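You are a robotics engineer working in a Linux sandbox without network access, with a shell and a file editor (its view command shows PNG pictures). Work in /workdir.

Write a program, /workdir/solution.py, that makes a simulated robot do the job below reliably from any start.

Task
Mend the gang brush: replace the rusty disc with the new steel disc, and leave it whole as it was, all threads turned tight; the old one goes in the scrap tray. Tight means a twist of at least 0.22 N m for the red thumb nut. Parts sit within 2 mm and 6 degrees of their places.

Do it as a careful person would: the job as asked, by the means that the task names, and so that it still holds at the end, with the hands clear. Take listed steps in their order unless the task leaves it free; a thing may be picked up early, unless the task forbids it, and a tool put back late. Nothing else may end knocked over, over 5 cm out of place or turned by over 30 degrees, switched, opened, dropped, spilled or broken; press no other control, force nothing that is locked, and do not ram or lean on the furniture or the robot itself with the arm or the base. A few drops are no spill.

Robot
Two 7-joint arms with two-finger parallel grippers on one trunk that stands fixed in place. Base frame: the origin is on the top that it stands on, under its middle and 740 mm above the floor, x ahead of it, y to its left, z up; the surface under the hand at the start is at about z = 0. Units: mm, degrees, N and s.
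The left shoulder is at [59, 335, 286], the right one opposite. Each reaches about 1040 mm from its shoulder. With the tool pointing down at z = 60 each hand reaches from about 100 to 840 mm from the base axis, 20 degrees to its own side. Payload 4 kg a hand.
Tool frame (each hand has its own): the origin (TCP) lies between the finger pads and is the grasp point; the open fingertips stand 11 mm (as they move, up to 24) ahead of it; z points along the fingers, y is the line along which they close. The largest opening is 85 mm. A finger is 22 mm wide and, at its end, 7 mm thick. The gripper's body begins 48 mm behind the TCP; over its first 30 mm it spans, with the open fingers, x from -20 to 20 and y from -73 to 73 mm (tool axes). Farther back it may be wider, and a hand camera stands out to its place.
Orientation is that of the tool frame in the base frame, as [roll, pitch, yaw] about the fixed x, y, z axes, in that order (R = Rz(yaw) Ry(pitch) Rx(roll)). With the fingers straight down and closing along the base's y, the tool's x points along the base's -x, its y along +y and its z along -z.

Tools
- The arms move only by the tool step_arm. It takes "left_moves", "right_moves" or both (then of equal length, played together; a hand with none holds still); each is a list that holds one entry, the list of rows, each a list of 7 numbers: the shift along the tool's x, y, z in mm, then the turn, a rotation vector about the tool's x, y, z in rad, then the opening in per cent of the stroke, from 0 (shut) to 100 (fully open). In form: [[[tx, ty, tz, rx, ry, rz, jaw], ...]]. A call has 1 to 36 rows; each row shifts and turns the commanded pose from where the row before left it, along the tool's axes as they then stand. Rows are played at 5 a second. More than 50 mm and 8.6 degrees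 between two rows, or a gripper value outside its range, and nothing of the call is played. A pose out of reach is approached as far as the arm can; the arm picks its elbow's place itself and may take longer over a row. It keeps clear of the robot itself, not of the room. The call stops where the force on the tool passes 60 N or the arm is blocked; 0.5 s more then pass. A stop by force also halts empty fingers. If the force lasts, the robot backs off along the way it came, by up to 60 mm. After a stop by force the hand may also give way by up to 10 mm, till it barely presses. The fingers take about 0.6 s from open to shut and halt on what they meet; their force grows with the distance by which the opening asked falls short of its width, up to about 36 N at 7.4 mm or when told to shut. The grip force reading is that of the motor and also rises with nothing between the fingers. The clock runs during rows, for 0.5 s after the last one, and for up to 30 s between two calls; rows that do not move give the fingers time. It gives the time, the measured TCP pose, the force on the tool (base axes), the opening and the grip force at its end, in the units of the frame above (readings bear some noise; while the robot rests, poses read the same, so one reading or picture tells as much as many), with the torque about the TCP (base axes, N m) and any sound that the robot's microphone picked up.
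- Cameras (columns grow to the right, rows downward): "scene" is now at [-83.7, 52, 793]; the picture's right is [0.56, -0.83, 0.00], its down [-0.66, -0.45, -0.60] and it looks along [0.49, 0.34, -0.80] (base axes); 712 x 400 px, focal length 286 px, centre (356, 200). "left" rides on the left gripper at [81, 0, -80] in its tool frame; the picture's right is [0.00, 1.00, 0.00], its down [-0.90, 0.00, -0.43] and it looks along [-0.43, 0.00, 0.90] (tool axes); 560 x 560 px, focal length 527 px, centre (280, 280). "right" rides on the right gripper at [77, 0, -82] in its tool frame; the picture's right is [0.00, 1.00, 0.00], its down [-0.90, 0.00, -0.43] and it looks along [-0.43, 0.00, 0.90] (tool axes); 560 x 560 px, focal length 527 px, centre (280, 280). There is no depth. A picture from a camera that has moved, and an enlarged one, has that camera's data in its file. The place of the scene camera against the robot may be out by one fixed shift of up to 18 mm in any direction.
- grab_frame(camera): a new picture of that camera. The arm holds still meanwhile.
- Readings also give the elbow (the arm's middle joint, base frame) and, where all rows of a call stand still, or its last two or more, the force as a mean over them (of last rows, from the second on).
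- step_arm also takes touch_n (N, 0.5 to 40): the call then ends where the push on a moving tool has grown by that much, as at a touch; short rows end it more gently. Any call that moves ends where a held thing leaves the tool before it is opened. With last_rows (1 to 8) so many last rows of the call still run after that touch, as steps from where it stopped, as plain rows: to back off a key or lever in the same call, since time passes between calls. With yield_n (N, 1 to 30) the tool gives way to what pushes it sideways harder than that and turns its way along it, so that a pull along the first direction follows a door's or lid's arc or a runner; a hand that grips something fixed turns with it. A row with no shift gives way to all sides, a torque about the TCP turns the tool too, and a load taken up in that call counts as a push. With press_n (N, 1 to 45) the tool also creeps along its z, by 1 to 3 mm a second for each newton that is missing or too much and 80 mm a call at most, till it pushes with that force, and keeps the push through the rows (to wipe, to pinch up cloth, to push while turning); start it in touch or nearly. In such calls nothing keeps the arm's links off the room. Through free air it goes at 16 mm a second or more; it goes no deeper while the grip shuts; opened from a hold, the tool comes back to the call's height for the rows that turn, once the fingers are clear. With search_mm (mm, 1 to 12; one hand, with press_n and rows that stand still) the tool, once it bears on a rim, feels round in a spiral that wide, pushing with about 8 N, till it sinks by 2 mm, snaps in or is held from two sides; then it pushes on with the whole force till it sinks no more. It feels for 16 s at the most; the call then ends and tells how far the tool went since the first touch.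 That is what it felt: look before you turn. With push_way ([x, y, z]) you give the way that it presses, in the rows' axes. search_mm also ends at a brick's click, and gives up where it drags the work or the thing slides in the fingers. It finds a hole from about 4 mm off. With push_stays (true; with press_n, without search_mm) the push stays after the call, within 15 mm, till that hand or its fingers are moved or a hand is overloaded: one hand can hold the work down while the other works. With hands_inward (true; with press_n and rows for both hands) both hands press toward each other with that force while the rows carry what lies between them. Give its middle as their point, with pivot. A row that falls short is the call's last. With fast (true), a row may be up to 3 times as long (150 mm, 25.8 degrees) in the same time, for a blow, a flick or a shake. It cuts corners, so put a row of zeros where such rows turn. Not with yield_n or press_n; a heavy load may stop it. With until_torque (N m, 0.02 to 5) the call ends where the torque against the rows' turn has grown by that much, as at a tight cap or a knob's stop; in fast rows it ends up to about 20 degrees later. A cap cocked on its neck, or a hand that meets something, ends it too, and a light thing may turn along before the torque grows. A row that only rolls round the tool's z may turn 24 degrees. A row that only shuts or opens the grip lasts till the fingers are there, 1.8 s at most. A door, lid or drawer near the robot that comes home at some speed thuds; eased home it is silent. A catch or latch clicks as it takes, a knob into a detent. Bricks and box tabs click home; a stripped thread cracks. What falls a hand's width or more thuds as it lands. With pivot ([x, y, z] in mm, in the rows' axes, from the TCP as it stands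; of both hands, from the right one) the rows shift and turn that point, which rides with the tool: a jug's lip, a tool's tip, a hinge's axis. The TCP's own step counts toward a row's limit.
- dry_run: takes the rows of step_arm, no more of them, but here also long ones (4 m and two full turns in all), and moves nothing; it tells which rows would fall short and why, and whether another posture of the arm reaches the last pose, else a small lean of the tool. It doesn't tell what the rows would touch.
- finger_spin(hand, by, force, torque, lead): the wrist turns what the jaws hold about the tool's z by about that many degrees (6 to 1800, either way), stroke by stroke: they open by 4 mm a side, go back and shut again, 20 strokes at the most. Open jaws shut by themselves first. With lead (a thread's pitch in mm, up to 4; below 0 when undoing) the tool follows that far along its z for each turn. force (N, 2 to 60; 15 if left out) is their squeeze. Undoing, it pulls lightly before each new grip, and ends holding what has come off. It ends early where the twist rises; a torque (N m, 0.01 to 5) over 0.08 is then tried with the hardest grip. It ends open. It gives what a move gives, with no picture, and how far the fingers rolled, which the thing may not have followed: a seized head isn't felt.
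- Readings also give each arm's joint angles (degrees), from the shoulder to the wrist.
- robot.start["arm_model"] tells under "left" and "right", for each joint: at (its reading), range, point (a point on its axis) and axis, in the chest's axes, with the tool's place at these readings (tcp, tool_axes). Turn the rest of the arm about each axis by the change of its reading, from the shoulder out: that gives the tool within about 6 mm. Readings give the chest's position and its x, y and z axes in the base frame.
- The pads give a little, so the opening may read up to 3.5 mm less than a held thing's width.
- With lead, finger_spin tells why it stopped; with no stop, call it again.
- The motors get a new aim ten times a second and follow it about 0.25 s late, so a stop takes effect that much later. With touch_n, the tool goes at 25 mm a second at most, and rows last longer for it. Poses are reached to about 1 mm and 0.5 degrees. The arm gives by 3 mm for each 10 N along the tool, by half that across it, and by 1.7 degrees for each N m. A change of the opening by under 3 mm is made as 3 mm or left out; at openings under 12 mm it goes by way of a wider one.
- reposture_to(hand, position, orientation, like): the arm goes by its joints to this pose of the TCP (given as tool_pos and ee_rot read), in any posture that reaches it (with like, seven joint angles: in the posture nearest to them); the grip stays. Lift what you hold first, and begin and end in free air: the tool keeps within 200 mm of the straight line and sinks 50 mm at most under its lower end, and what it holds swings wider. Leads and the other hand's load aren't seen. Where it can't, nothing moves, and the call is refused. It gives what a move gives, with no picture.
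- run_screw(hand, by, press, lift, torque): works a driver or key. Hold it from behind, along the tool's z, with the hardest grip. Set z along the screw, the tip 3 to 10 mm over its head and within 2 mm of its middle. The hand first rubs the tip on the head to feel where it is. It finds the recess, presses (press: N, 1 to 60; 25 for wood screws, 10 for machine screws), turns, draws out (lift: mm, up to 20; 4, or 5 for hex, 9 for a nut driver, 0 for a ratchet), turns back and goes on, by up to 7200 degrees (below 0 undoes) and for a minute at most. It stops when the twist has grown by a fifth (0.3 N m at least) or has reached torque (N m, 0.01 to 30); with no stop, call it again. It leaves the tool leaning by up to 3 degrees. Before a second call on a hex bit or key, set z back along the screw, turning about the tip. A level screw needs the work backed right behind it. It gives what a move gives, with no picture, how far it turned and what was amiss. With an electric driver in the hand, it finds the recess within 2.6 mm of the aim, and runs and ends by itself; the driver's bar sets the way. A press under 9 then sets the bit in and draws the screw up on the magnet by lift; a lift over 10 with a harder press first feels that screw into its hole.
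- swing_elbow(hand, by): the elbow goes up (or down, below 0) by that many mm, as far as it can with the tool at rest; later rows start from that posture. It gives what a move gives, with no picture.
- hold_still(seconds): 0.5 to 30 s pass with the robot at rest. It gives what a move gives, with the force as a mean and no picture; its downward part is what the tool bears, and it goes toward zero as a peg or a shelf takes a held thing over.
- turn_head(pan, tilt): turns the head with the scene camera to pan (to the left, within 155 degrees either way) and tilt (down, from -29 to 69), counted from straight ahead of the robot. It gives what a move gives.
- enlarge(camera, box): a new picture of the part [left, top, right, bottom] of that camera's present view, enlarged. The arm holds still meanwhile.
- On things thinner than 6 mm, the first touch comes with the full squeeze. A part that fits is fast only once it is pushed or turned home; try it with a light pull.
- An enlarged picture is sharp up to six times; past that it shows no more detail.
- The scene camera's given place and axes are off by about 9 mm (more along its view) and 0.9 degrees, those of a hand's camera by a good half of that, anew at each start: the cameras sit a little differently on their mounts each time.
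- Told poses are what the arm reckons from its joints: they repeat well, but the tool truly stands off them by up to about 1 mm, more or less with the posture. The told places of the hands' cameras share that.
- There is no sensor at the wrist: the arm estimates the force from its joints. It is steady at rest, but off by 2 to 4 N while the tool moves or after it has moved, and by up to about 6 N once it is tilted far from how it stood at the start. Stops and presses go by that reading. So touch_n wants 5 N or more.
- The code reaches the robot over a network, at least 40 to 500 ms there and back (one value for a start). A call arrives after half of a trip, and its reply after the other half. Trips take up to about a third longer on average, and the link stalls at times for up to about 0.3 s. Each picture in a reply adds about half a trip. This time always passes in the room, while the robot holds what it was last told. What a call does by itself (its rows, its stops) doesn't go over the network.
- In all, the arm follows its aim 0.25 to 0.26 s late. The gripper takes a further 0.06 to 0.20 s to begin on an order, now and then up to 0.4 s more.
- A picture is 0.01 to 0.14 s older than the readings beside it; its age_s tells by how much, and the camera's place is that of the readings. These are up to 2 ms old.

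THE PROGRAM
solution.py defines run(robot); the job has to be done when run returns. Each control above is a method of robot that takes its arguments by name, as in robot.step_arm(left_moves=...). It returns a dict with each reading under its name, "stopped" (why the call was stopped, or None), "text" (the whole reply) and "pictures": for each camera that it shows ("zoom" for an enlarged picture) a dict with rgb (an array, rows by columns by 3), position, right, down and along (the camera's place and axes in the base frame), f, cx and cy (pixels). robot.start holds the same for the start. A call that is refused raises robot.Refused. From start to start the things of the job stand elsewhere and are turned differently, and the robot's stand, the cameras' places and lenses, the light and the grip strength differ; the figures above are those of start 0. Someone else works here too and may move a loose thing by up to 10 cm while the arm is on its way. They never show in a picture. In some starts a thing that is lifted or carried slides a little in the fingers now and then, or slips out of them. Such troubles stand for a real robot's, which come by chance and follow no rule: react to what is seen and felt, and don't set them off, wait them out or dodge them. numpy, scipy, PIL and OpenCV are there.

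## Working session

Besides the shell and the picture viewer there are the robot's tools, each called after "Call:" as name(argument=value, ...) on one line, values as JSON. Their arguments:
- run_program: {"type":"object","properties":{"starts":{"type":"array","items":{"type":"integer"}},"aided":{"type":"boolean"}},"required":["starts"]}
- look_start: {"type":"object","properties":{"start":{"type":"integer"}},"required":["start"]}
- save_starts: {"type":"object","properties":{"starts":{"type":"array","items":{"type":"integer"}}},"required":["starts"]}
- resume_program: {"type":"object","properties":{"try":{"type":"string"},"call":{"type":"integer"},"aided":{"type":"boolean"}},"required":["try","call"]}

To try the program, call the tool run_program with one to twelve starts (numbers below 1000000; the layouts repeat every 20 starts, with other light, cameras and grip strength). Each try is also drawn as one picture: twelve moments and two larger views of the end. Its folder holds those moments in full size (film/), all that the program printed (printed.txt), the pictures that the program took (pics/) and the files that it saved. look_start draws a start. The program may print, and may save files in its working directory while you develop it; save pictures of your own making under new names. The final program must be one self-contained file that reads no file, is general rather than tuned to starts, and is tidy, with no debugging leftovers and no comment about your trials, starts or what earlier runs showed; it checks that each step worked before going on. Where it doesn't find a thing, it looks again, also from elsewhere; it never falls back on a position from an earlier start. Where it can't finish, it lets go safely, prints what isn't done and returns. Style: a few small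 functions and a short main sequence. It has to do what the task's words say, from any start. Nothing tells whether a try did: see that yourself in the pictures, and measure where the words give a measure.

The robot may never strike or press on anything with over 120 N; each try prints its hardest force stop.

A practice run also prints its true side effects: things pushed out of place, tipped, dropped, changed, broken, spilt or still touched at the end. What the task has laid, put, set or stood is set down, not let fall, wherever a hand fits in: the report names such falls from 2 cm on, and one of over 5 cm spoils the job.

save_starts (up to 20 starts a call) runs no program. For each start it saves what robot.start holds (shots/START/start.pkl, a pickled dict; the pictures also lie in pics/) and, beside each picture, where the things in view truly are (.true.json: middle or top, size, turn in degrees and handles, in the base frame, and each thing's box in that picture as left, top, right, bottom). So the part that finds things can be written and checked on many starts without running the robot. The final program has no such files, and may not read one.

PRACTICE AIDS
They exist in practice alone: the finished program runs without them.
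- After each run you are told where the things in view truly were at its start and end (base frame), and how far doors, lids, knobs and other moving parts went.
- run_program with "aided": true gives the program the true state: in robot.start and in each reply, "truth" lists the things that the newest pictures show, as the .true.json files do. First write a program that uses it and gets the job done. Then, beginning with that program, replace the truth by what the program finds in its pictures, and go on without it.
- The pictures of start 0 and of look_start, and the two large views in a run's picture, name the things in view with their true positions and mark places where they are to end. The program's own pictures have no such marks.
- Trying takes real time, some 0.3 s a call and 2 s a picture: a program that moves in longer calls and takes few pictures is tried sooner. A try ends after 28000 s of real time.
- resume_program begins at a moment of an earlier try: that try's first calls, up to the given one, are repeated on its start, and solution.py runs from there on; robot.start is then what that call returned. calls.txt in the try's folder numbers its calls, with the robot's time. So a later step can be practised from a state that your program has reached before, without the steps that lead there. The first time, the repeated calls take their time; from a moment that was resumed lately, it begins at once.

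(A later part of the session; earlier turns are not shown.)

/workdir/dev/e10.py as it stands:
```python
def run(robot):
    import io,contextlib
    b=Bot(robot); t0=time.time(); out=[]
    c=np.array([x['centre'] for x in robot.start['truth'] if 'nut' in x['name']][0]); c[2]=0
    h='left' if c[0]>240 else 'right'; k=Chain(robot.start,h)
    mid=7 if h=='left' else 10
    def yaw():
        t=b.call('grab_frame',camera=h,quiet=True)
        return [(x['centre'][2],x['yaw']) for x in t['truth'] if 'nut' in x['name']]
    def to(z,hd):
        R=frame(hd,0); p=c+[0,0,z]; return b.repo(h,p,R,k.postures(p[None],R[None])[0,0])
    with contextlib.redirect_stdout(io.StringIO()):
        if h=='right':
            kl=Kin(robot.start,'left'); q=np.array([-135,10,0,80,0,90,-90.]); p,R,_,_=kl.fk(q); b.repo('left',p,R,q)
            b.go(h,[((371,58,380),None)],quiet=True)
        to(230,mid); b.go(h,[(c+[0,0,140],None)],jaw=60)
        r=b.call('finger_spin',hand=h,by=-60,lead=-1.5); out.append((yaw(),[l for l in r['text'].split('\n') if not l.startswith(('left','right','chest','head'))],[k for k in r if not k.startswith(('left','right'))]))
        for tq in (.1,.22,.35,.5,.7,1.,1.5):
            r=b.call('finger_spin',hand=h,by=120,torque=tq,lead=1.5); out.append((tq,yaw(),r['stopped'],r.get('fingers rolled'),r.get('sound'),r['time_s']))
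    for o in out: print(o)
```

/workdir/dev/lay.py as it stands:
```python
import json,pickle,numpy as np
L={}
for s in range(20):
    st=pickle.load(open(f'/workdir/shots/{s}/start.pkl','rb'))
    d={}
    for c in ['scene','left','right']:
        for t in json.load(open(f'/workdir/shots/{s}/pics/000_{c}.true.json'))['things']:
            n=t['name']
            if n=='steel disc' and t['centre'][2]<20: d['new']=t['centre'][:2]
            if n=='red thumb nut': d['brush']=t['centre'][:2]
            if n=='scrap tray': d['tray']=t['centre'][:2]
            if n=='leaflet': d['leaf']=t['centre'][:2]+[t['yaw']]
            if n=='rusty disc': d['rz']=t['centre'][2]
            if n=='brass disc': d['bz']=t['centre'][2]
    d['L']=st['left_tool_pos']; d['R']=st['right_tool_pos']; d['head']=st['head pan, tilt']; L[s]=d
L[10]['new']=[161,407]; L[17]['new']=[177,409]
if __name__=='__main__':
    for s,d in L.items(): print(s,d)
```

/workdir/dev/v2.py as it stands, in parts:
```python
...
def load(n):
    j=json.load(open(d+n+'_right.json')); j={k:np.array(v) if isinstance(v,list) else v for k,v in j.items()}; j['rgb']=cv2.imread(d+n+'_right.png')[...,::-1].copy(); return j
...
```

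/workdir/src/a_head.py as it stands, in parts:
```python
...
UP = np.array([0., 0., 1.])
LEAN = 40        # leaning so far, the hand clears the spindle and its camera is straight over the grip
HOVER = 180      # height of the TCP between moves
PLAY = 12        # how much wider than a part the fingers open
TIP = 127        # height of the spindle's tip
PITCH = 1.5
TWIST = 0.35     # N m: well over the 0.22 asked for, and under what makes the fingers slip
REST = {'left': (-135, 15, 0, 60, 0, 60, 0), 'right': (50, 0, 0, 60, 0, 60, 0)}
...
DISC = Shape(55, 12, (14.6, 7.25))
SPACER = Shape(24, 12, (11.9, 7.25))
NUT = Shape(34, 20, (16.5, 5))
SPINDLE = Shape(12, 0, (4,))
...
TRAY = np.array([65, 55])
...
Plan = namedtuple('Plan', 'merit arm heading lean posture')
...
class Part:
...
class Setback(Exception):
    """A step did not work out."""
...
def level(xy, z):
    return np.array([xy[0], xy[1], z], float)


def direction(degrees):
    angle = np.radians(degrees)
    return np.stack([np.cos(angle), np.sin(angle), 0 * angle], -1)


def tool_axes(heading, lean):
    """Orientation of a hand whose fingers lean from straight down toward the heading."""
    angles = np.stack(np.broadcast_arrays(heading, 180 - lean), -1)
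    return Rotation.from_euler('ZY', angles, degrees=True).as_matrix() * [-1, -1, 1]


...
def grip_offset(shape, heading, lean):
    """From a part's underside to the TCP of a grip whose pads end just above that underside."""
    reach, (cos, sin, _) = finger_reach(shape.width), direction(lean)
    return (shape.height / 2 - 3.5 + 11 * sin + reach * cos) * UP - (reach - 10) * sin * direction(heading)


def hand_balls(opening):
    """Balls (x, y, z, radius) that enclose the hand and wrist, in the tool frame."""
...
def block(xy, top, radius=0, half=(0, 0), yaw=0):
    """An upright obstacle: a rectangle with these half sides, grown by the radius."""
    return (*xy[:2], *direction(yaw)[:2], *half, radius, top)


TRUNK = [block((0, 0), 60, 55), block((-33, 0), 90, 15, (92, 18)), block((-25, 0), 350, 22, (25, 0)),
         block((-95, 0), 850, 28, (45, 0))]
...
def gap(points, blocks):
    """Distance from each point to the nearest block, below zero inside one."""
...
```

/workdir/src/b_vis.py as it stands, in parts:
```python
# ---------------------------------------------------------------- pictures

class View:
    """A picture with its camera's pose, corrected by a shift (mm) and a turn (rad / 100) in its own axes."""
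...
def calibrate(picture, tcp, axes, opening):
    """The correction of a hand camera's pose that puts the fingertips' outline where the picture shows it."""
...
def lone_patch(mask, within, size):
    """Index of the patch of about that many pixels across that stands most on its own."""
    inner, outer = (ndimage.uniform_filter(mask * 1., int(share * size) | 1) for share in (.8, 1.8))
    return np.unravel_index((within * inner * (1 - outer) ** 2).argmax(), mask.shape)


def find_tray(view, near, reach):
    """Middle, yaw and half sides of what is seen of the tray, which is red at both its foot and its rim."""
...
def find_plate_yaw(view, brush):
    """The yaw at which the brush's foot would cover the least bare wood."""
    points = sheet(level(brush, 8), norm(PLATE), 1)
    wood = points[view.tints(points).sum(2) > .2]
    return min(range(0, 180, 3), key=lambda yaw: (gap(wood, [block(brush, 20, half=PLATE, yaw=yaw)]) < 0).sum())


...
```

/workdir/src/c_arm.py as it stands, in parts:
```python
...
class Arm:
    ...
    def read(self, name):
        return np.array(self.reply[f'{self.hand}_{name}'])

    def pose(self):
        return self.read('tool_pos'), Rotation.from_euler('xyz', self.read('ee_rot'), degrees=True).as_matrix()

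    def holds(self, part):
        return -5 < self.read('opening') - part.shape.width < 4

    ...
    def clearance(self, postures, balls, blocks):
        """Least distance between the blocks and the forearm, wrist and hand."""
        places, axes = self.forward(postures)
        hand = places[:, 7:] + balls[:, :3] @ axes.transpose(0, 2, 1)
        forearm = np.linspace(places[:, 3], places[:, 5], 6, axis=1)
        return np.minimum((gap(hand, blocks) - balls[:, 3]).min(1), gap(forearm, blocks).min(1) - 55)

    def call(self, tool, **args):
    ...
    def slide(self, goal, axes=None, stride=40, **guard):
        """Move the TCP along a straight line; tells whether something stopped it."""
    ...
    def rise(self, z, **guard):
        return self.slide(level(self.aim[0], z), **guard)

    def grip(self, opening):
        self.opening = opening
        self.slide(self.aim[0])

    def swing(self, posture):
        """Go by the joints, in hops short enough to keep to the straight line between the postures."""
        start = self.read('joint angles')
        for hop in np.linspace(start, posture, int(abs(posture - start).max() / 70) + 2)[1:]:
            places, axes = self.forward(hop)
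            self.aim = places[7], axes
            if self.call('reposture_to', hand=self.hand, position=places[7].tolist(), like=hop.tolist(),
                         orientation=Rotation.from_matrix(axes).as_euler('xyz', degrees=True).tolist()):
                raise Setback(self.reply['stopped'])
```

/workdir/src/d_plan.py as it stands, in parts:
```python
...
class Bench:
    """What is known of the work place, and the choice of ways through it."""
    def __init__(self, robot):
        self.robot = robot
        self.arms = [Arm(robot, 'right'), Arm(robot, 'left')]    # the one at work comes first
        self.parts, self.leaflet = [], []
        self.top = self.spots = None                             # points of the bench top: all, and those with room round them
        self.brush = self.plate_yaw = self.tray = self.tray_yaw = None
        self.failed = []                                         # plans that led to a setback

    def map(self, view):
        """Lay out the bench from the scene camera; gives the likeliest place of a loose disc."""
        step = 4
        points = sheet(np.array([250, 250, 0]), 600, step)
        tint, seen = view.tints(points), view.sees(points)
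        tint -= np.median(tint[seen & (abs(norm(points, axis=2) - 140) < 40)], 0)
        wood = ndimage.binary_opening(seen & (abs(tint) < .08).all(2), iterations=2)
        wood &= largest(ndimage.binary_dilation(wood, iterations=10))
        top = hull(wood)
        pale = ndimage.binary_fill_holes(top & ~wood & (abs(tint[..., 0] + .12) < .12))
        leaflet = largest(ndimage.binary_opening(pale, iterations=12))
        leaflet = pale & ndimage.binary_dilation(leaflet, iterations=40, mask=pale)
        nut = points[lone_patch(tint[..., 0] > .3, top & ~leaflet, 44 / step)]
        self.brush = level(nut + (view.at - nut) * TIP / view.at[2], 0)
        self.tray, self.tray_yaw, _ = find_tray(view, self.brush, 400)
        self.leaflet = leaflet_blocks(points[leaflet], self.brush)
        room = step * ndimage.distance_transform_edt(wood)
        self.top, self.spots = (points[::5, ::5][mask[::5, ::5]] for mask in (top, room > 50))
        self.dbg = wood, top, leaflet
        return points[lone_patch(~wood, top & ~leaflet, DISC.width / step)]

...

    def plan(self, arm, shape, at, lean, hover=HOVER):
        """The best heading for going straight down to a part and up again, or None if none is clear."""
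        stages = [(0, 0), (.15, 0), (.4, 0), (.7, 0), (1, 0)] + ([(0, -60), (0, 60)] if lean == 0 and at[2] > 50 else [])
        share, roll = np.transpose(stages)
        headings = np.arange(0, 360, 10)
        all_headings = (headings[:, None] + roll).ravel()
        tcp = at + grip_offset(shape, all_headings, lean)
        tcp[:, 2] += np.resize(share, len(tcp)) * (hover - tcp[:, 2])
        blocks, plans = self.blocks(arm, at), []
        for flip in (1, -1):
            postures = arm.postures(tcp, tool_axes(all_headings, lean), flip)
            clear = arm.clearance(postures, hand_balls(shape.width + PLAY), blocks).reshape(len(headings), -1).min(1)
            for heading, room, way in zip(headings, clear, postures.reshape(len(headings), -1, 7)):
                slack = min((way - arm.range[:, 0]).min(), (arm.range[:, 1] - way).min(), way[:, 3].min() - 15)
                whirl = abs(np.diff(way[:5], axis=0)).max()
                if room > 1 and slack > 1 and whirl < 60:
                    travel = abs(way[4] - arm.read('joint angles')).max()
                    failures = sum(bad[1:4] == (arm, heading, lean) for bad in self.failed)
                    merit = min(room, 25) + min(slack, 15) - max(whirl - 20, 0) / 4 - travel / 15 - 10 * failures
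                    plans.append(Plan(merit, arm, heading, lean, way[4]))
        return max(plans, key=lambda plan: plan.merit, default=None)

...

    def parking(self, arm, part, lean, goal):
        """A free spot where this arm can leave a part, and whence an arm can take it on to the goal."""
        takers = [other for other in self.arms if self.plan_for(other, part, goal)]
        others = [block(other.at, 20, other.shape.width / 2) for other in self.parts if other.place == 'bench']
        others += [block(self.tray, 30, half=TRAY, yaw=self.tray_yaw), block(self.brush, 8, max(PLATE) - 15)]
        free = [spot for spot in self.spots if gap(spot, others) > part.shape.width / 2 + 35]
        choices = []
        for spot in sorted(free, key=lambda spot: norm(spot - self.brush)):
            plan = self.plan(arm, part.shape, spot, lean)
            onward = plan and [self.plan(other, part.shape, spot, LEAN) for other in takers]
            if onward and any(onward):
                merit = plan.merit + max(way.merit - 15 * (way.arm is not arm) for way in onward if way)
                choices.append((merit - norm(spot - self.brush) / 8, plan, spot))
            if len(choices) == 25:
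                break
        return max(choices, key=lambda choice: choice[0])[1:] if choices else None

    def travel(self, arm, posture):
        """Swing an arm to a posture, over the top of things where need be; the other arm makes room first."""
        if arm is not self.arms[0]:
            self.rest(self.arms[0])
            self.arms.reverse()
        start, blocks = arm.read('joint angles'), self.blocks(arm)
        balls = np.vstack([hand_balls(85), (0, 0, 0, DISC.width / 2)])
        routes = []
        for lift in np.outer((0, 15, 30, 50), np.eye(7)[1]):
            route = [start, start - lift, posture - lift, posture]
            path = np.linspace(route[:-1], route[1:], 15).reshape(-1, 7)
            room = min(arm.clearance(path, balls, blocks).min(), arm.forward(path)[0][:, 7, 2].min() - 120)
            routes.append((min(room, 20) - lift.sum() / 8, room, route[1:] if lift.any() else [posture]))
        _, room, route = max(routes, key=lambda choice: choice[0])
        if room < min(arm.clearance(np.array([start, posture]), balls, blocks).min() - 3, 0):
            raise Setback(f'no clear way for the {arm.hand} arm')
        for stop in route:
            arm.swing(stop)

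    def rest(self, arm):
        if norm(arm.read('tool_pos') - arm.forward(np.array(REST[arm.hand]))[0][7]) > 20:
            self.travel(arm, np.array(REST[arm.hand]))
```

View /tmp/m.png

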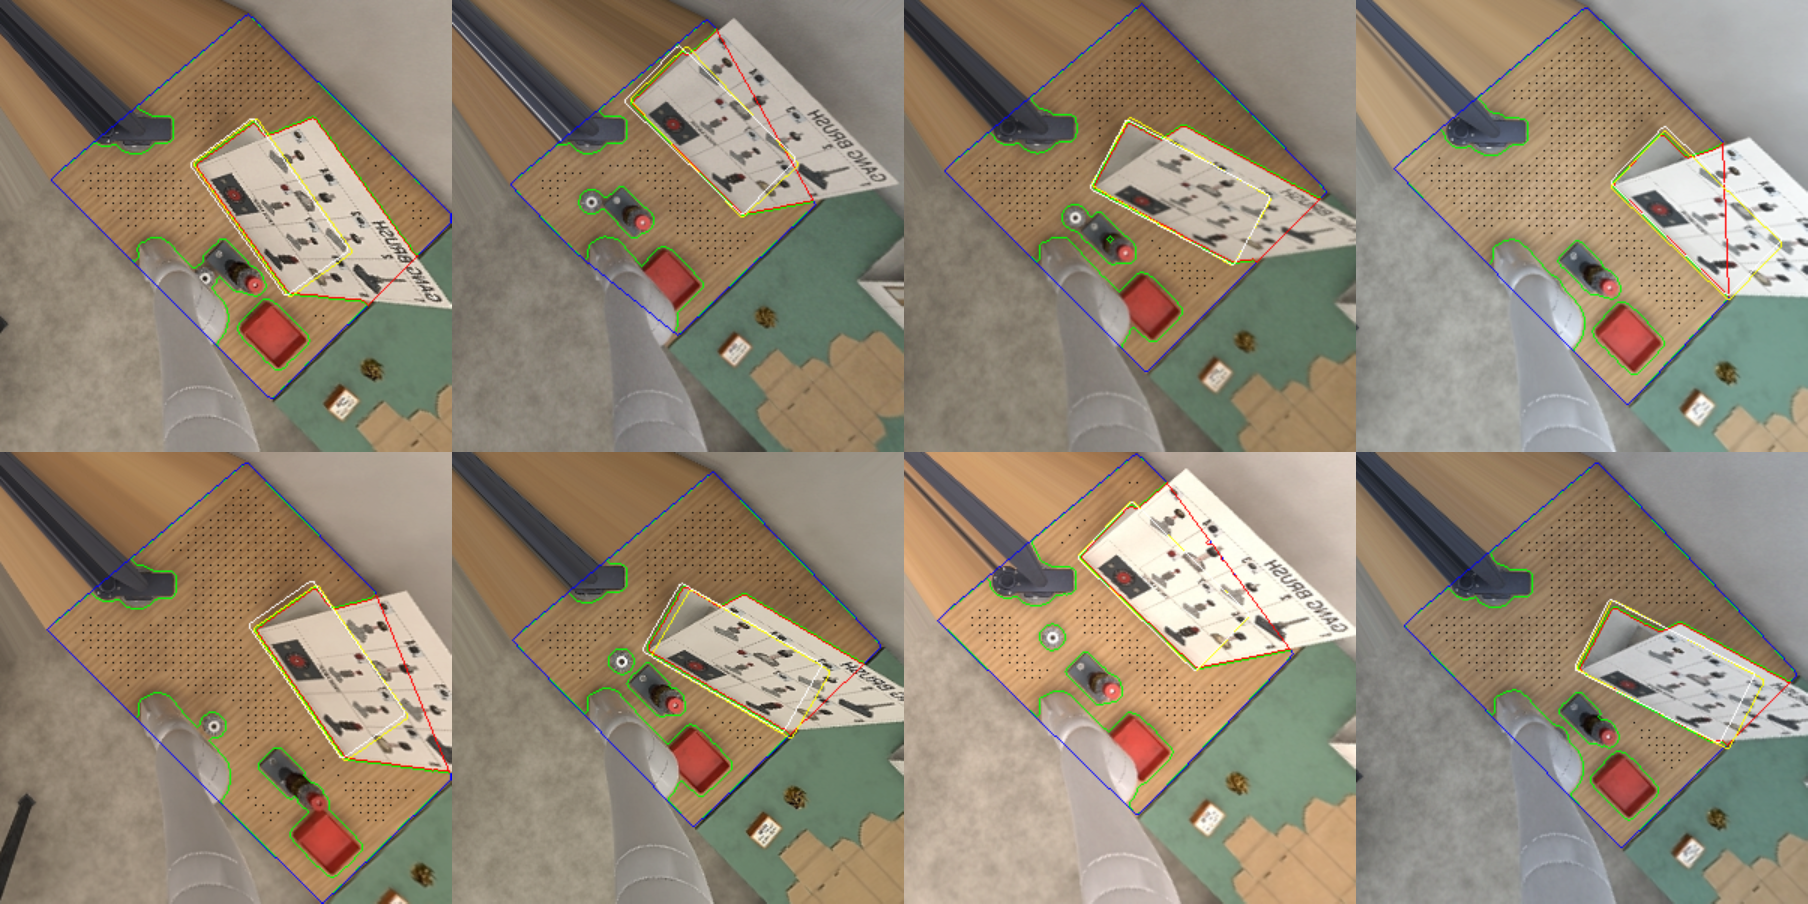

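```bash
cd /workdir; python - <<'E'
s=open('src/d_plan.py').read()
s=s.replace("        self.dbg = wood, top, leaflet\n","")
s=s.replace("return points[lone_patch(~wood, top & ~leaflet, DISC.width / step)]","return points[lone_patch(~wood, top & ~leaflet & (gap(points, TRUNK) > 50), DISC.width / step)]")
s=s.replace("        self.failed = []                                         # plans that led to a setback\n",
"        self.current, self.failed = None, []                     # the plan in use, and those that led to a setback\n")
a=s.index("    def plan(self"); b=s.index("    def parking(")
s=s[:a]+'''    def plan(self, arm, shape, at, lean=LEAN, sweep=0, back=0):
        """The best way to come straight down on a part (or short of it by back) and roll there by sweep, or None."""
        share, roll = np.transpose([(1, 0), (.7, 0), (.4, 0), (.15, 0), (0, 0), (0, sweep / 3), (0, sweep / 1.5), (0, sweep)])
        headings = np.arange(0, 360, 10)
        stages = (headings[:, None] + roll).ravel()
        tcp = at + grip_offset(shape, stages, lean) - back * direction(stages)
        tcp[:, 2] += np.resize(share, len(tcp)) * (HOVER - tcp[:, 2])
        blocks, plans = self.blocks(arm, at), []
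        for flip in (1, -1):
            postures = arm.postures(tcp, tool_axes(stages, lean), flip)
            clear = arm.clearance(postures, hand_balls(shape.width + PLAY), blocks).reshape(len(headings), -1).min(1)
            for heading, room, way in zip(headings, clear, postures.reshape(len(headings), -1, 7)):
                slack = min((way - arm.range[:, 0]).min(), (arm.range[:, 1] - way).min(), way[:, 3].min() - 15)
                whirl = abs(np.diff(way, axis=0)).max()
                if room > 1 and slack > 1 and whirl < 60:
                    travel = abs(way[0] - arm.read('joint angles')).max()
                    failures = sum(bad[1:4] == (arm, heading, lean) for bad in self.failed)
                    merit = min(room, 25) + min(slack, 15) - max(whirl - 20, 0) / 4 - travel / 15 - 10 * failures
                    plans.append(Plan(merit, arm, heading, lean, way[0]))
        return self.best(plans)

    def best(self, plans):
        """The best of the plans there are; a change of arms counts against one."""
        return max(filter(None, plans), key=lambda plan: plan.merit - 15 * (plan.arm is not self.arms[0]), default=None)

    def plan_for(self, arm, place, part=None):
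        """How this arm would take hold of a part, or let go of it, on the spindle, in the tray or where it lies."""
        if place == 'spindle':
            arm.station = arm.station or self.plan(arm, DISC, level(self.brush, SEATS[0]))
            return arm.station
        return self.plan(arm, part.shape, part.at if place == part.place else self.tray)

'''+s[b:]
s=s.replace("takers = [other for other in self.arms if self.plan_for(other, part, goal)]","takers = [other for other in self.arms if self.plan_for(other, 'tray' if goal == 'tray' else 'spindle', part)]")
s=s.replace('''            onward = plan and [self.plan(other, part.shape, spot, LEAN) for other in takers]
            if onward and any(onward):
                merit = plan.merit + max(way.merit - 15 * (way.arm is not arm) for way in onward if way)
''','''            onward = plan and self.best(self.plan(other, part.shape, spot) for other in takers)
            if onward:
                merit = plan.merit + onward.merit - 15 * (onward.arm is not arm)
''')
s=s.replace('''        return max(choices, key=lambda choice: choice[0])[1:] if choices else None
''','''        return max(choices, key=lambda choice: choice[0])[1:] if choices else (None, None)
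''')
s=s.replace('''    def travel(self, arm, posture):
        """Swing an arm to a posture, over the top of things where need be; the other arm makes room first."""
        if arm is not self.arms[0]:
            self.rest(self.arms[0])
            self.arms.reverse()
''','''    def travel(self, plan):
        """Swing an arm to where its plan begins, over the top of things where need be; the other makes room first."""
        if plan is None:
            raise Setback('no arm gets there')
        arm, posture = plan.arm, plan.posture
        if arm is not self.arms[0]:
            self.rest()
            self.arms.reverse()
        self.current = plan
''')
s=s.replace('''            arm.swing(stop)
''','''            arm.swing(stop)
        return arm
''')
s=s[:s.index("    def rest(")]+'''    def rest(self):
        arm = self.arms[0]
        self.travel(Plan(0, arm, None, None, np.array(REST[arm.hand])))


'''
open('src/d_plan.py','w').write(s)
s=open('src/a_head.py').read()
s=s.replace("PITCH = 1.5\n","SEATS = (52, 64, 76, 88, 100, 112)    # heights of the undersides: discs and spacers in turn, then the nut\nPERCH = 121      # where the loose nut's underside rests on the tip\nPITCH = 1.5\n")
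open('src/a_head.py','w').write(s)
s=open('src/c_arm.py').read()
s=s.replace('''        start = self.read('joint angles')
        for hop''','''        start = self.read('joint angles')
        for hop''')
open('src/c_arm.py','w').write(s)
E
cat > src/e_job.py <<'E'
# ---------------------------------------------------------------- looking

def look_at(bench, target, back, arms=None):
    """A picture of a place from above, taken from that far back, or None if no arm gets there."""
    plan = bench.best(bench.plan(arm, DISC, level(target, HOVER - 25), back=back) for arm in arms or bench.arms)
    return plan and bench.travel(plan).view()


def sight(bench, view, part, reach):
    """Tells whether the view shows the part within reach of where it should be, and notes its place."""
    others = [other.at for other in bench.parts if other is not part and other.place in ('bench', 'tray')]
    top = view and find(view, part.shape, part.colour, part.at + part.shape.height * UP, reach, others)
    if top is not None:
        part.at = level(top, part.at[2])
    return top is not None


def search(bench, part):
    """Sweep the bench with a hand camera, from where the part should be outward, till two views agree on it."""
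    near = part.at
    for back in (100, 30):
        unseen = bench.top[norm(bench.top - near, axis=1) < 450]
        while len(unseen):
            part.at = level(unseen[norm(unseen - near, axis=1).argmin()], near[2])
            unseen = unseen[norm((unseen - part.at)[:, :2], axis=1) > 100]
            if sight(bench, look_at(bench, part.at, back), part, 170) and sight(bench, look_at(bench, part.at, 0), part, 10):
                return
    raise Setback(f'the {part.name} is nowhere to be seen')


def inspect_tray(bench, arms=None):
    """Measure the tray with a hand camera, from elsewhere if not all of it shows."""
    for back in (130, 100, 160, 70):
        view = look_at(bench, bench.tray, back, arms)
        if view:
            bench.tray, bench.tray_yaw, half = find_tray(view, bench.tray, 200)
            if abs(half - TRAY).max() < 6:
                return
    raise Setback('no view shows the whole tray')


def note_resting_place(bench, part):
    inside = gap(part.at, [block(bench.tray, 99, half=TRAY, yaw=bench.tray_yaw)]) < -10
    part.place, part.at = ('tray', level(part.at, bench.tray[2])) if inside else ('bench', level(part.at, 0))


def find_again(bench, part):
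    """Look for a lost part on the spindle, then on the bench."""
    bench.arms[0].grip(DISC.width + PLAY)
    near, part.at = part.at, level(bench.brush, PERCH if part.shape == NUT else part.seat)
    if part.seat and sight(bench, look_at(bench, bench.brush, 0), part, 3):
        part.place = 'spindle'
        return
    part.at = level(near, 0)
    search(bench, part)
    note_resting_place(bench, part)


def identify(bench, seat):
    """The part that lies on top of the stack, at this height."""
    shape, colours = (SPACER, ['grey']) if SEATS.index(seat) % 2 else (DISC, ['grey', 'brass', 'rusty'])
    for back in (0, 20, 40):
        station = bench.best(bench.plan_for(arm, 'spindle') for arm in bench.arms)
        view = look_at(bench, bench.brush, back) if back else bench.travel(station).view()
        for colour in colours:
            part = Part(f"{colour} {'disc' if shape == DISC else 'spacer'}", shape, colour, seat, at=level(bench.brush, seat))
            if sight(bench, view, part, 4):
                bench.parts.append(part)
                return part
    raise Setback(f'the part at height {seat} is not as expected')


def survey(bench):
    """Clear the view, map the bench, and find the nut, the tray and the new disc."""
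    robot = bench.robot
    for arm in bench.arms:
        arm.mount = calibrate(robot.start['pictures'][arm.hand], *arm.pose(), arm.read('opening'))
        arm.rise(max(arm.aim[0][2], 340))
    for arm in bench.arms[::-1]:
        arm.swing(np.array(REST[arm.hand]))
    robot.turn_head(pan=50, tilt=58)
    scene = View(robot.grab_frame(camera='scene')['pictures']['scene'])
    bench.map(scene)
    nut = Part('nut', NUT, 'red', SEATS[-1], at=level(bench.brush, SEATS[-1]))
    bench.travel(bench.best(bench.plan(arm, NUT, nut.at) for arm in bench.arms))
    search(bench, nut)
    scene.at += level(nut.at - bench.brush, 0)
    new = Part('new disc', DISC, 'grey', None, 'bench', bench.map(scene))
    bench.brush = level(nut.at, 0)
    bench.plate_yaw = find_plate_yaw(bench.arms[0].view(), bench.brush)
    inspect_tray(bench)
    search(bench, new)
    bench.parts += [nut, new]
    return nut, new


# ---------------------------------------------------------------- handling

def take(bench, part, plan):
    """Come down on a part, steering by two looks on the way, and lift it."""
    arm = bench.travel(plan)
    offset, axes = grip_offset(part.shape, plan.heading, LEAN), tool_axes(plan.heading, LEAN)
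    arm.grip(part.shape.width + PLAY)
    planned = part.at
    for height, reach in ((HOVER, 130), (part.at[2] + offset[2] + 45, 15)):
        arm.slide(level(part.at + offset, height), axes)
        if not sight(bench, arm.view(), part, 4 if part.place == 'spindle' else reach):
            part.place = 'lost'
            raise Setback('it is not where it was')
        if norm(part.at - planned) > 6:
            raise Setback('it has moved')
    arm.slide(level(part.at + offset, height))
    if arm.slide(part.at + offset, stride=5, touch_n=9) and arm.aim[0][2] > part.at[2] + offset[2] + 3:
        raise Setback('something is in the way of the hand')
    arm.grip(0)
    lift(arm, part)


def lift(arm, part):
    part.place = 'hand'
    if not arm.holds(part) or arm.rise(HOVER, stride=15) or not arm.holds(part):
        raise Setback('the fingers do not hold it')


def lower(arm, part, offset, at, touch_n):
    """Feel the held part down to its place, let go and rise."""
    goal = at + offset
    touched = arm.slide(goal - 8 * UP, stride=3.5, touch_n=touch_n)
    if not arm.holds(part) or not touched or arm.aim[0][2] > goal[2] + 5:
        raise Setback('it did not come down on its place')
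    arm.grip(part.shape.width + PLAY)
    part.place, part.at = 'lost', at
    arm.rise(HOVER)


def set_down(bench, part, plan, spot):
    arm = bench.travel(plan)
    offset = grip_offset(part.shape, plan.heading, plan.lean)
    arm.slide(level(spot + offset, spot[2] + offset[2] + 40), tool_axes(plan.heading, plan.lean))
    lower(arm, part, offset, spot, 7)
    if not sight(bench, arm.view(), part, 25):
        raise Setback('it is not where it was put')
    note_resting_place(bench, part)


def park(bench, part, goal):
    plan, spot = bench.parking(bench.arms[0], part, bench.current.lean, goal)
    if plan:
        bench.spots = bench.spots[norm(bench.spots - spot, axis=1) > 30]
    set_down(bench, part, plan, spot)


def scrap(bench, part):
    inspect_tray(bench, bench.arms[:1])
    set_down(bench, part, bench.plan_for(bench.arms[0], 'tray', part), bench.tray)


def measure_spindle(bench, arm):
    """See the spindle's tip from where parts will be lined up with it, so that the camera's errors cancel."""
    heading = bench.travel(arm.station).station.heading
    arm.grip(DISC.width + PLAY)
    arm.slide(level(bench.brush, TIP + 6) + grip_offset(DISC, heading, LEAN), tool_axes(heading, LEAN))
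    arm.spindle = find(arm.view(), SPINDLE, None, level(bench.brush, TIP), 4)
    arm.rise(HOVER)
    if arm.spindle is None:
        raise Setback('the spindle does not show')


def thread_on(bench, part):
    """Line the held part's hole up with the spindle by eye and slide it down."""
    arm = bench.travel(bench.arms[0].station)
    offset = grip_offset(part.shape, arm.station.heading, LEAN)
    arm.slide(level(arm.spindle, TIP + 20) + offset, tool_axes(arm.station.heading, LEAN))
    if arm.rise(TIP + 6 + offset[2], stride=5, touch_n=9):
        raise Setback('it hangs too low in the fingers')
    for _ in range(6):
        top = find(arm.view(), part.shape, part.colour, arm.pose()[0] - offset + part.shape.height * UP, 12)
        if top is None:
            raise Setback('it does not lie level in the fingers')
        error = level(arm.spindle - top, 0)
        if norm(error) < .45:
            break
        arm.slide(arm.aim[0] + error)
    seat = level(arm.spindle, PERCH if part.shape == NUT else part.seat)
    lower(arm, part, level(arm.aim[0] - seat, offset[2]), seat, 11)
    if not sight(bench, arm.view(), part, 4):
        raise Setback('it is not on the spindle')
    part.place = 'spindle'


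def spin(bench, nut, way):
    """Take the nut from above and give it some turns down (1) or up (-1); tells whether they ended early."""
    plan = bench.best(bench.plan(arm, NUT, nut.at, 0, -STROKE * way) for arm in bench.arms)
    arm = bench.travel(plan)
    arm.grip(NUT.width + PLAY)
    view = arm.view()
    if not sight(bench, view, nut, 8):
        nut.place = 'lost'
        raise Setback('it is not on the spindle')
    eye = view.at - NUT.height * UP
    ray = nut.at - eye
    height = np.clip(eye[2] + ray[2] * (bench.brush - eye)[:2] @ ray[:2] / (ray[:2] @ ray[:2]), nut.seat, PERCH)
    nut.at = eye + ray * (height - eye[2]) / ray[2]
    goal = nut.at + grip_offset(NUT, plan.heading, 0)
    arm.slide(level(goal, HOVER), tool_axes(plan.heading, 0))
    if arm.slide(goal, stride=5, touch_n=9):
        raise Setback('something is in the way of the hand')
    stopped = arm.call('finger_spin', hand=arm.hand, by=7 * STROKE * way, lead=PITCH * way,
                       **{'torque': TWIST} if way > 0 else {})
    arm.aim, rolled = arm.pose(), arm.reply.get('fingers rolled', 0)
    nut.at[2] = np.clip(height - PITCH * rolled / 360, nut.seat, PERCH)
    if way < 0 and arm.holds(nut):
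        arm.opening = 0
        lift(arm, nut)
    else:
        arm.rise(HOVER)
    return 'twist' in (stopped or '') and abs(rolled) < 20


# ---------------------------------------------------------------- the job

def carry(bench, part, goal):
    """Take a part up, and on to the tray or the spindle if the same arm gets there."""
    picks = [bench.plan_for(arm, part.place, part) for arm in bench.arms]
    direct = goal != 'bench' and bench.best(pick for pick in picks if pick and bench.plan_for(pick.arm, goal, part))
    if not direct:
        return take(bench, part, bench.best(picks))
    if goal == 'spindle' and direct.arm.spindle is None:
        return measure_spindle(bench, direct.arm)
    take(bench, part, direct)
    (scrap if goal == 'tray' else thread_on)(bench, part)


def regroup(bench, part, why):
    """After a setback, get the hand clear and take stock."""
    print(f'{part.name}: {why}')
    arm = bench.arms[0]
    bench.failed.append(bench.current)
    arm.station = arm.spindle = None
    if part.place == 'hand' and not arm.holds(part):
        part.place, part.at = 'lost', level(arm.pose()[0], 0)
        arm.grip(part.shape.width + PLAY)
    arm.rise(max(arm.aim[0][2], HOVER))


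def shift(bench, part, goal):
    """Bring a part to the bench, the tray or the spindle, from wherever it gets to on the way."""
    for _ in range(16):
        try:
            if part.place == 'lost':
                find_again(bench, part)
            elif part.place == 'hand':
                park(bench, part, goal)
            elif part.place == 'spindle' and part.shape == NUT:
                spin(bench, part, -1)
            else:
                carry(bench, part, goal)
        except Setback as why:
            regroup(bench, part, why)
        if part.place == goal:
            return
    raise Setback(f'the {part.name} did not get to the {goal}')


def tighten(bench, nut):
    """Run the nut down till a fresh grip finds it tight; one that binds high up is taken off and started again."""
    for _ in range(16):
        if nut.place != 'spindle':
            shift(bench, nut, 'spindle')
        try:
            if spin(bench, nut, 1):
                if nut.at[2] < nut.seat + 4:
                    return
                shift(bench, nut, 'bench')
        except Setback as why:
            regroup(bench, nut, why)
    raise Setback('the nut did not come tight')


def unstack(bench):
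    """Lay the parts aside down to the rusty disc; gives that, and the others from the lowest up."""
    aside = []
    for seat in SEATS[-2::-1]:
        part = identify(bench, seat)
        if part.colour == 'rusty':
            return part, aside
        shift(bench, part, 'bench')
        aside.insert(0, part)
    raise Setback('no disc looks rusty')


def withdraw(bench):
    """Set down whatever is still held and take the arm away."""
    arm = bench.arms[0]
    if any(part.place == 'hand' for part in bench.parts):
        arm.rise(15, stride=5, touch_n=7)
        arm.grip(arm.read('opening') + PLAY)
    arm.rise(max(arm.aim[0][2], HOVER))
    bench.rest()


def run(robot):
    bench = Bench(robot)
    try:
        nut, new = survey(bench)
        shift(bench, nut, 'bench')
        rusty, aside = unstack(bench)
        shift(bench, rusty, 'tray')
        new.seat = rusty.seat
        for part in [new] + aside:
            shift(bench, part, 'spindle')
        tighten(bench, nut)
        print('The brush is mended.')
    except Setback as why:
        print(f'Not done: {why}.', *(f'{part.name}: {part.place};' for part in bench.parts))
    try:
        withdraw(bench)
    except Setback as why:
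        print(f'The arm is not back at rest: {why}.')
E
sed -i 's/^PITCH = 1.5$/PITCH = 1.5\nSTROKE = 120     # degrees that the wrist rolls in one stroke on the nut/' src/a_head.py
cat > mk.sh <<'E'
#!/bin/sh
# mk.sh extra-files... : assemble solution.py
cd /workdir; cat src/a_head.py src/b_vis.py src/c_arm.py src/d_plan.py src/e_job.py "$@" > solution.py
E
cat > dev/log.py <<'E'


# ======== development harness
import time as _time, traceback as _tb, sys as _sys
_run, _find = run, find
_log = open('log.txt', 'w', buffering=1)
np.set_printoptions(precision=1, suppress=True, linewidth=200)
def _say(*a): print(*a, file=_log)
def find(view, shape, colour, near, reach, others=()):
    r = _find(view, shape, colour, near, reach, others)
    _say('      find', shape.width, colour, near, reach, '->', r if r is None else (r - near)[:2], '%.2f' % _score[0]); return r
class _Robot:
    def __init__(s, r): s.r = r; s.start = r.start; s.Refused = r.Refused; s.n = 0; s.t0 = _time.time(); s.known = {}
    def __getattr__(s, name):
        def f(**k):
            s.n += 1
            fr = _sys._getframe(1); who = []
            while fr and fr.f_code.co_name != 'run': who.append(fr.f_code.co_name); fr = fr.f_back
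            who = [w for w in who if w not in ('call', 'slide', 'view', 'shift', 'carry', 'swing')][::-1]
            try: r = getattr(s.r, name)(**k)
            except s.Refused as e: _say(s.n, name, 'REFUSED', e); raise
            h = k.get('hand') or k.get('camera') or ('left' if 'left_moves' in k else 'right')
            if name == 'grab_frame':
                t = [(x['name'][:8], *[round(c) for c in x['centre']], x.get('tilt')) for x in r.get('truth') or [] if 'centre' in x and any(w in x['name'] for w in ('disc', 'nut', 'spacer', 'tray'))]
                _say(s.n, 'pic', h, '>'.join(who), *[x for x in t if s.known.get(x) is None]); s.known.update({x: 1 for x in t})
            elif h in ('left', 'right') and 'time_s' in r:
                g = lambda n: np.array(r[f'{h}_{n}'])
                _say(s.n, r['time_s'], '(%d)' % (_time.time() - s.t0), name[:4], h[0], '>'.join(who), g('tool_pos'), 'F', g('wrist_force'), 'o', g('opening'),
                     *(['q', g('joint angles').round().astype(int)] if name != 'step_arm' else []), *(['rolled', r.get('fingers rolled'), r.get('strokes')] if name == 'finger_spin' else []),
                     *(['STOP', r['stopped']] if r['stopped'] else []),
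                     *['!!' + l for l in r['text'].split('\n') if l.strip() and not l.startswith(('left_', 'right_', 'chest', 'head', 'time_s', 'stopped', 'hardest', 'stops so', 'fingers rolled', 'strokes', 'taken')) and 'f, cx' not in l])
            return r
        return f
_print = print
def print(*a, **k):
    _print(*a, **k)
    if 'file' not in k: _print('#####', *a, file=_log)
def run(robot):
    try: _run(_Robot(robot))
    except Exception: _say(_tb.format_exc()); _print(_tb.format_exc()[-600:])
E
cat > mkdev.sh <<'E'
#!/bin/sh
cd /workdir; sh mk.sh dev/log.py "$@"
sed -i 's/^    return points.reshape(-1, 3)\[score.argmax()\] if score.max/    globals()["_score"] = [score.max()]\n&/' solution.py
E
sh mk.sh
cat > dev/p2.py <<'E'
import sys; sys.path.insert(0,'/workdir')
from solution import *
import pickle,time
from lay import L
np.set_printoptions(precision=0,suppress=True,linewidth=200)
class Fake:
    def __init__(s,st): s.start=st
def leaflet(mid,yaw):
    n=direction(yaw-90)
    return [block(level(mid,0)-n*z/4,z+55,10,(210,96.5-z/4),yaw) for z in range(0,260,53)]
def make(s,new=None,lay=None):
    d=lay or L[s]; b=Bench(Fake(pickle.load(open(f'/workdir/shots/{s}/start.pkl','rb'))))
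    b.brush=level(d['brush'],0); b.plate_yaw=b.tray_yaw=45; b.tray=b.brush+[106,177,4]; b.leaflet=leaflet(d['leaf'][:2],d['leaf'][2])
    b.parts=[Part('new',DISC,'grey',52,'bench',level(new or d.get('new',(150,470)),0))]
    return b
def show(p): return '      -     ' if p is None else '%s h%3d m%3.0f '%(p.arm.hand[0],p.heading,p.merit)
if __name__=='__main__':
  for s in range(20):
    b=make(s); t=time.time(); new=b.parts[0]
    print('%2d'%s,b.brush[:2],'off',*[show(b.plan(a,NUT,level(b.brush,112),0,120)) for a in b.arms],'on',*[show(b.plan(a,NUT,level(b.brush,112),0,-120)) for a in b.arms],'sta',*[show(b.plan_for(a,'spindle')) for a in b.arms],'tray',*[show(b.plan_for(a,'tray',new)) for a in b.arms],'new',*[show(b.plan_for(a,'bench',new)) for a in b.arms],'%.2f'%(time.time()-t))
E
cd dev; python p2.py
```

```text
 0 [255. 354.] off       -      l h 60 m 17  on       -      l h170 m 18  sta r h 50 m 31  l h260 m 28  tray r h 80 m  0  l h150 m 18  new       -      l h270 m  4  0.48
 1 [184. 283.] off r h320 m  7        -      on r h 80 m 15        -      sta r h170 m 38  l h100 m 24  tray r h120 m 16  l h140 m 10  new r h180 m 31  l h180 m 23  0.44
 2 [325. 424.] off       -      l h 60 m 27  on       -      l h120 m 32  sta r h120 m 36  l h120 m 34  tray       -      l h140 m 18  new r h130 m 37  l h270 m 24  0.41
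 3 [325. 424.] off       -      l h 60 m 28  on       -      l h130 m 32  sta r h100 m 35  l h110 m 32  tray       -      l h140 m 18  new r h 60 m  6  l h320 m 30  0.43
 4 [184. 283.] off r h330 m  7        -      on r h 90 m 15        -      sta r h170 m 38  l h100 m 24  tray r h120 m 16  l h140 m 11  new r h 80 m 30  l h 80 m 21  0.42
 5 [113. 212.] off r h300 m  1        -      on r h 60 m  9        -      sta r h190 m 38  l h170 m 23  tray r h140 m 19  l h140 m  8  new r h120 m  6  l h 10 m 26  0.30
 6 [184. 283.] off r h320 m  7        -      on r h 80 m 15        -      sta r h170 m 38  l h220 m 23  tray r h120 m 15  l h140 m 10  new r h 90 m  7        -      0.31
 7 [184. 283.] off r h320 m  7        -      on r h 80 m 15        -      sta r h170 m 38  l h100 m 24  tray r h120 m 16  l h140 m 11  new r h120 m 19  l h 20 m 13  0.35
 8 [184. 283.] off r h320 m  8        -      on r h 80 m 16        -      sta r h170 m 38  l h100 m 24  tray r h120 m 16  l h140 m 11  new r h210 m 38  l h190 m 30  0.33
 9 [184. 283.] off r h320 m  7        -      on r h 80 m 15        -      sta r h180 m 37  l h100 m 24  tray r h120 m 15  l h140 m 10  new r h190 m 31  l h190 m 12  0.36
10 [255. 354.] off       -      l h 60 m 16  on       -      l h 90 m 18  sta r h140 m 37  l h120 m 29  tray r h 80 m -0  l h140 m 18  new       -      l h270 m 21  0.35
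11 [219. 318.] off r h 20 m 22        -      on r h140 m 30        -      sta r h160 m 37  l h240 m 27  tray r h100 m 13  l h140 m 16  new r h200 m 38  l h190 m 25  0.35
12 [396. 495.] off       -      l h 60 m 27  on       -      l h180 m 32  sta r h 80 m 33  l h120 m 37  tray       -      l h140 m 18  new r h150 m 37  l h130 m 25  0.36
13 [255. 354.] off       -      l h 60 m 16  on       -      l h150 m 19  sta r h100 m 36  l h250 m 29  tray r h 80 m -0  l h140 m 19  new       -      l h200 m 14  0.36
14 [184. 283.] off r h330 m  7        -      on r h 90 m 15        -      sta r h180 m 30  l h220 m 23  tray r h100 m 13  l h140 m 11  new r h 90 m  5        -      0.37
15 [148. 247.] off r h300 m -5        -      on r h 60 m  3        -      sta r h180 m 38  l h 80 m 23  tray r h130 m 18  l h140 m 10  new r h180 m 37  l h160 m 26  0.37
16 [255. 354.] off       -      l h 60 m 16  on       -      l h110 m 19  sta r h140 m 37  l h120 m 29  tray r h 80 m  0  l h140 m 18  new r h130 m 34  l h140 m 12  0.30
17 [255. 354.] off       -      l h 60 m 16  on       -      l h170 m 20  sta r h 50 m 31  l h260 m 29  tray r h 80 m  0  l h140 m 19  new       -      l h270 m 24  0.26
18 [325. 424.] off       -      l h 60 m 28  on       -      l h150 m 33  sta r h100 m 35  l h100 m 31  tray       -      l h110 m 15  new r h110 m 36  l h130 m 20  0.26
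19 [184. 283.] off r h320 m  7        -      on r h 80 m 15        -      sta r h180 m 37  l h220 m 23  tray r h110 m 15  l h140 m 11  new r h190 m 15  l h180 m -3  0.26
```

```bash
cd /workdir; sh mkdev.sh; python -c "import solution" && rm -f log.txt; wc -l solution.py
```

```text
827 solution.py
```

Call:
run_program(starts=[0,1,2,15], aided=true)

```text
start 0: the program ran to its end; ended at 526 s after 147 calls; force stops 0; side effects: none; picture: runs/017_start0/film.png
truly, at the start (base frame, mm): steel disc middle [185.0, 386.0, 6.0], turned -80.0 degrees; brass disc middle [255.0, 354.0, 82.0], turned -135.0 degrees; steel disc middle [255.0, 354.0, 106.0], turned -135.0 degrees; red thumb nut middle [255.0, 354.0, 122.0], turned -135.0 degrees; rusty disc middle [255.0, 354.0, 58.0], turned -135.0 degrees; scrap top [361.0, 530.0, 4.0], turned -135.0 degrees; scrap tray middle [361.0, 530.0, 15.0], turned -135.0 degrees; leaflet middle [366.0, 200.0, 133.0], turned -126.0 degrees; seal carton middle [544.0, 714.0, 10.0], turned -51.0 degrees; brass impeller middle [629.0, 629.0, 9.0], turned -135.0 degrees; brown mailer right inner wall middle [649.0, 773.0, 2.0], turned to 0.0 degrees (shut 90.0, open 0.0); brown mailer right wall top middle [673.0, 798.0, 2.0], turned to 0.0 degrees (shut 90.0, open 0.0)
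truly, at the end (base frame, mm): steel disc middle [185.0, 386.0, 6.0], turned -80.0 degrees; black spacer middle [432.0, -30.0, 6.0], turned -8.0 degrees; brass disc middle [-51.0, 171.0, 6.0], turned 115.0 degrees; black spacer middle [30.0, 211.0, 6.0], turned 105.0 degrees; steel disc middle [129.0, 250.0, 6.0], turned 165.0 degrees; red thumb nut middle [510.0, 489.0, 10.0], turned 24.0 degrees; rusty disc middle [255.0, 354.0, 58.0], turned -135.0 degrees; scrap top [361.0, 530.0, 4.0], turned -135.0 degrees
truly, parts that move: brown mailer right inner wall turns from 90 (shut) to 0 (open) degrees: 0 at the start, 0 to 0 on the way, 0 at the end; brown mailer right wall top turns from 90 (shut) to 0 (open) degrees: 0 at the start, 0 to 0 on the way, 0 at the end; brown mailer right back ear turns from 90 (shut) to 0 (open) degrees: 0 at the start, 0 to 0 on the way, 0 at the end; brown mailer right outer wall turns from 90 (shut) to 0 (open) degrees: -0 at the start, -0 to -0 on the way, -0 at the end; brown mailer right lid wing turns from 90 (shut) to 0 (open) degrees: 0 at the start, 0 to 0 on the way, 0 at the end; brown mailer right front ear turns from 90 (shut) to 0 (open) degrees: -0 at the start, -0 to -0 on the way, -0 at the end
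grey spacer: reposture_to was refused: it found no way there; nothing moved
Not done: the left hand fell short. nut: bench; new disc: bench; grey disc: bench; grey spacer: bench; brass disc: bench; grey spacer: hand;

start 1: the program ran to its end; ended at 665 s after 237 calls; force stops 0; side effects: none; picture: runs/017_start1/film.png
truly, at the start (base frame, mm): steel disc middle [138.0, 165.0, 6.0], turned 139.0 degrees; brass disc middle [184.0, 283.0, 82.0], turned -135.0 degrees; steel disc middle [184.0, 283.0, 106.0], turned -135.0 degrees; red thumb nut middle [184.0, 283.0, 122.0], turned -135.0 degrees; rusty disc middle [184.0, 283.0, 58.0], turned -135.0 degrees; scrap top [290.0, 460.0, 4.0], turned -135.0 degrees; leaflet middle [389.0, 60.0, 133.0], turned -119.0 degrees; scrap tray middle [290.0, 460.0, 15.0], turned -135.0 degrees; brass impeller middle [559.0, 559.0, 9.0], turned -135.0 degrees; seal carton middle [474.0, 643.0, 10.0], turned -51.0 degrees
truly, at the end (base frame, mm): steel disc middle [184.0, 283.0, 58.0], turned 109.0 degrees; black spacer middle [184.0, 283.0, 70.0], turned -134.0 degrees; brass disc middle [316.0, 290.0, 6.0], turned 160.0 degrees; black spacer middle [271.0, 231.0, 6.0], turned -172.0 degrees; steel disc middle [50.0, 211.0, 6.0], turned -104.0 degrees; red thumb nut middle [230.0, 170.0, 10.0], turned -153.0 degrees; rusty disc middle [290.0, 461.0, 10.0], turned -124.0 degrees; scrap top [290.0, 460.0, 4.0], turned -135.0 degrees
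truly, parts that move: brown mailer right inner wall turns from 90 (shut) to 0 (open) degrees: 0 at the start, 0 to 0 on the way, 0 at the end; brown mailer right wall top turns from 90 (shut) to 0 (open) degrees: 0 at the start, 0 to 0 on the way, 0 at the end; brown mailer right outer wall turns from 90 (shut) to 0 (open) degrees: -0 at the start, -0 to -0 on the way, -0 at the end
brass disc: reposture_to was refused: it found no way there; nothing moved
Not done: the right hand fell short. nut: bench; new disc: spindle; grey disc: bench; grey spacer: bench; brass disc: hand; grey spacer: spindle; rusty disc: tray;

start 2: the program ran to its end; ended at 431 s after 122 calls; force stops 0; side effects: none; picture: runs/017_start2/film.png
truly, at the start (base frame, mm): steel disc middle [187.0, 400.0, 6.0], turned 102.0 degrees; brass disc middle [325.0, 424.0, 82.0], turned -135.0 degrees; steel disc middle [325.0, 424.0, 106.0], turned -135.0 degrees; red thumb nut middle [325.0, 424.0, 122.0], turned -135.0 degrees; rusty disc middle [325.0, 424.0, 58.0], turned -135.0 degrees; scrap top [431.0, 601.0, 4.0], turned -135.0 degrees; leaflet middle [587.0, 259.0, 133.0], turned -119.0 degrees; scrap tray middle [431.0, 601.0, 15.0], turned -135.0 degrees
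truly, at the end (base frame, mm): steel disc middle [187.0, 400.0, 6.0], turned 102.0 degrees; black spacer middle [325.0, 424.0, 70.0], turned -135.0 degrees; brass disc middle [570.0, 523.0, 6.0], turned 150.0 degrees; black spacer middle [430.0, 391.0, 6.0], turned -164.0 degrees; steel disc middle [370.0, 331.0, 6.0], turned -155.0 degrees; red thumb nut middle [310.0, 530.0, 10.0], turned -76.0 degrees; rusty disc middle [325.0, 424.0, 58.0], turned -135.0 degrees; scrap top [431.0, 601.0, 4.0], turned -135.0 degrees
truly, parts that move: brown mailer right inner wall turns from 90 (shut) to 0 (open) degrees: 0 at the start, 0 to 0 on the way, 0 at the end; brown mailer right back ear turns from 90 (shut) to 0 (open) degrees: 0 at the start, 0 to 0 on the way, 0 at the end; brown mailer right outer wall turns from 90 (shut) to 0 (open) degrees: -0 at the start, -0 to -0 on the way, -0 at the end; brown mailer right lid wing turns from 90 (shut) to 0 (open) degrees: 0 at the start, 0 to 0 on the way, 0 at the end
brass disc: reposture_to was refused: it found no way there; nothing moved
Not done: the left hand fell short. nut: bench; new disc: bench; grey disc: bench; grey spacer: bench; brass disc: hand;

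start 15: the program ran to its end; ended at 869 s after 354 calls; force stops 0; side effects: none; picture: runs/017_start15/film.png
truly, at the start (base frame, mm): steel disc middle [44.0, 140.0, 6.0], turned 71.0 degrees; brass disc middle [148.0, 247.0, 82.0], turned -135.0 degrees; steel disc middle [148.0, 247.0, 106.0], turned -135.0 degrees; red thumb nut middle [148.0, 247.0, 122.0], turned -135.0 degrees; rusty disc middle [148.0, 247.0, 58.0], turned -135.0 degrees; scrap top [255.0, 424.0, 4.0], turned -135.0 degrees; leaflet middle [340.0, 6.0, 133.0], turned -136.0 degrees; brass impeller middle [523.0, 523.0, 9.0], turned -135.0 degrees; seal carton middle [438.0, 608.0, 10.0], turned -51.0 degrees; scrap tray middle [255.0, 424.0, 15.0], turned -135.0 degrees
truly, at the end (base frame, mm): steel disc middle [149.0, 248.0, 58.0], turned 56.0 degrees; brass disc middle [149.0, 248.0, 82.0], turned -32.0 degrees; black spacer middle [9.0, 232.0, 6.0], turned -105.0 degrees; steel disc middle [290.0, 292.0, 6.0], turned -144.0 degrees; red thumb nut middle [250.0, 210.0, 10.0], turned -10.0 degrees; rusty disc middle [252.0, 423.0, 10.0], turned -104.0 degrees; scrap top [255.0, 424.0, 4.0], turned -135.0 degrees
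truly, parts that move: brown mailer right inner wall turns from 90 (shut) to 0 (open) degrees: 0 at the start, 0 to 0 on the way, 0 at the end; brown mailer right wall top turns from 90 (shut) to 0 (open) degrees: 0 at the start, 0 to 0 on the way, 0 at the end
new disc: no clear way for the right arm
new disc: the fingers do not hold it
brass disc: the fingers do not hold it
grey spacer: no clear way for the right arm
grey spacer: no clear way for the right arm
grey spacer: no clear way for the right arm
grey spacer: no clear way for the right arm
grey spacer: no clear way for the right arm
grey spacer: no clear way for the right arm
grey spacer: no clear way for the right arm
grey spacer: no clear way for the right arm
Not done: the grey spacer did not get to the spindle. nut: bench; new disc: spindle; grey disc: bench; grey spacer: bench; brass disc: spindle; grey spacer: spindle; rusty disc: tray;
```

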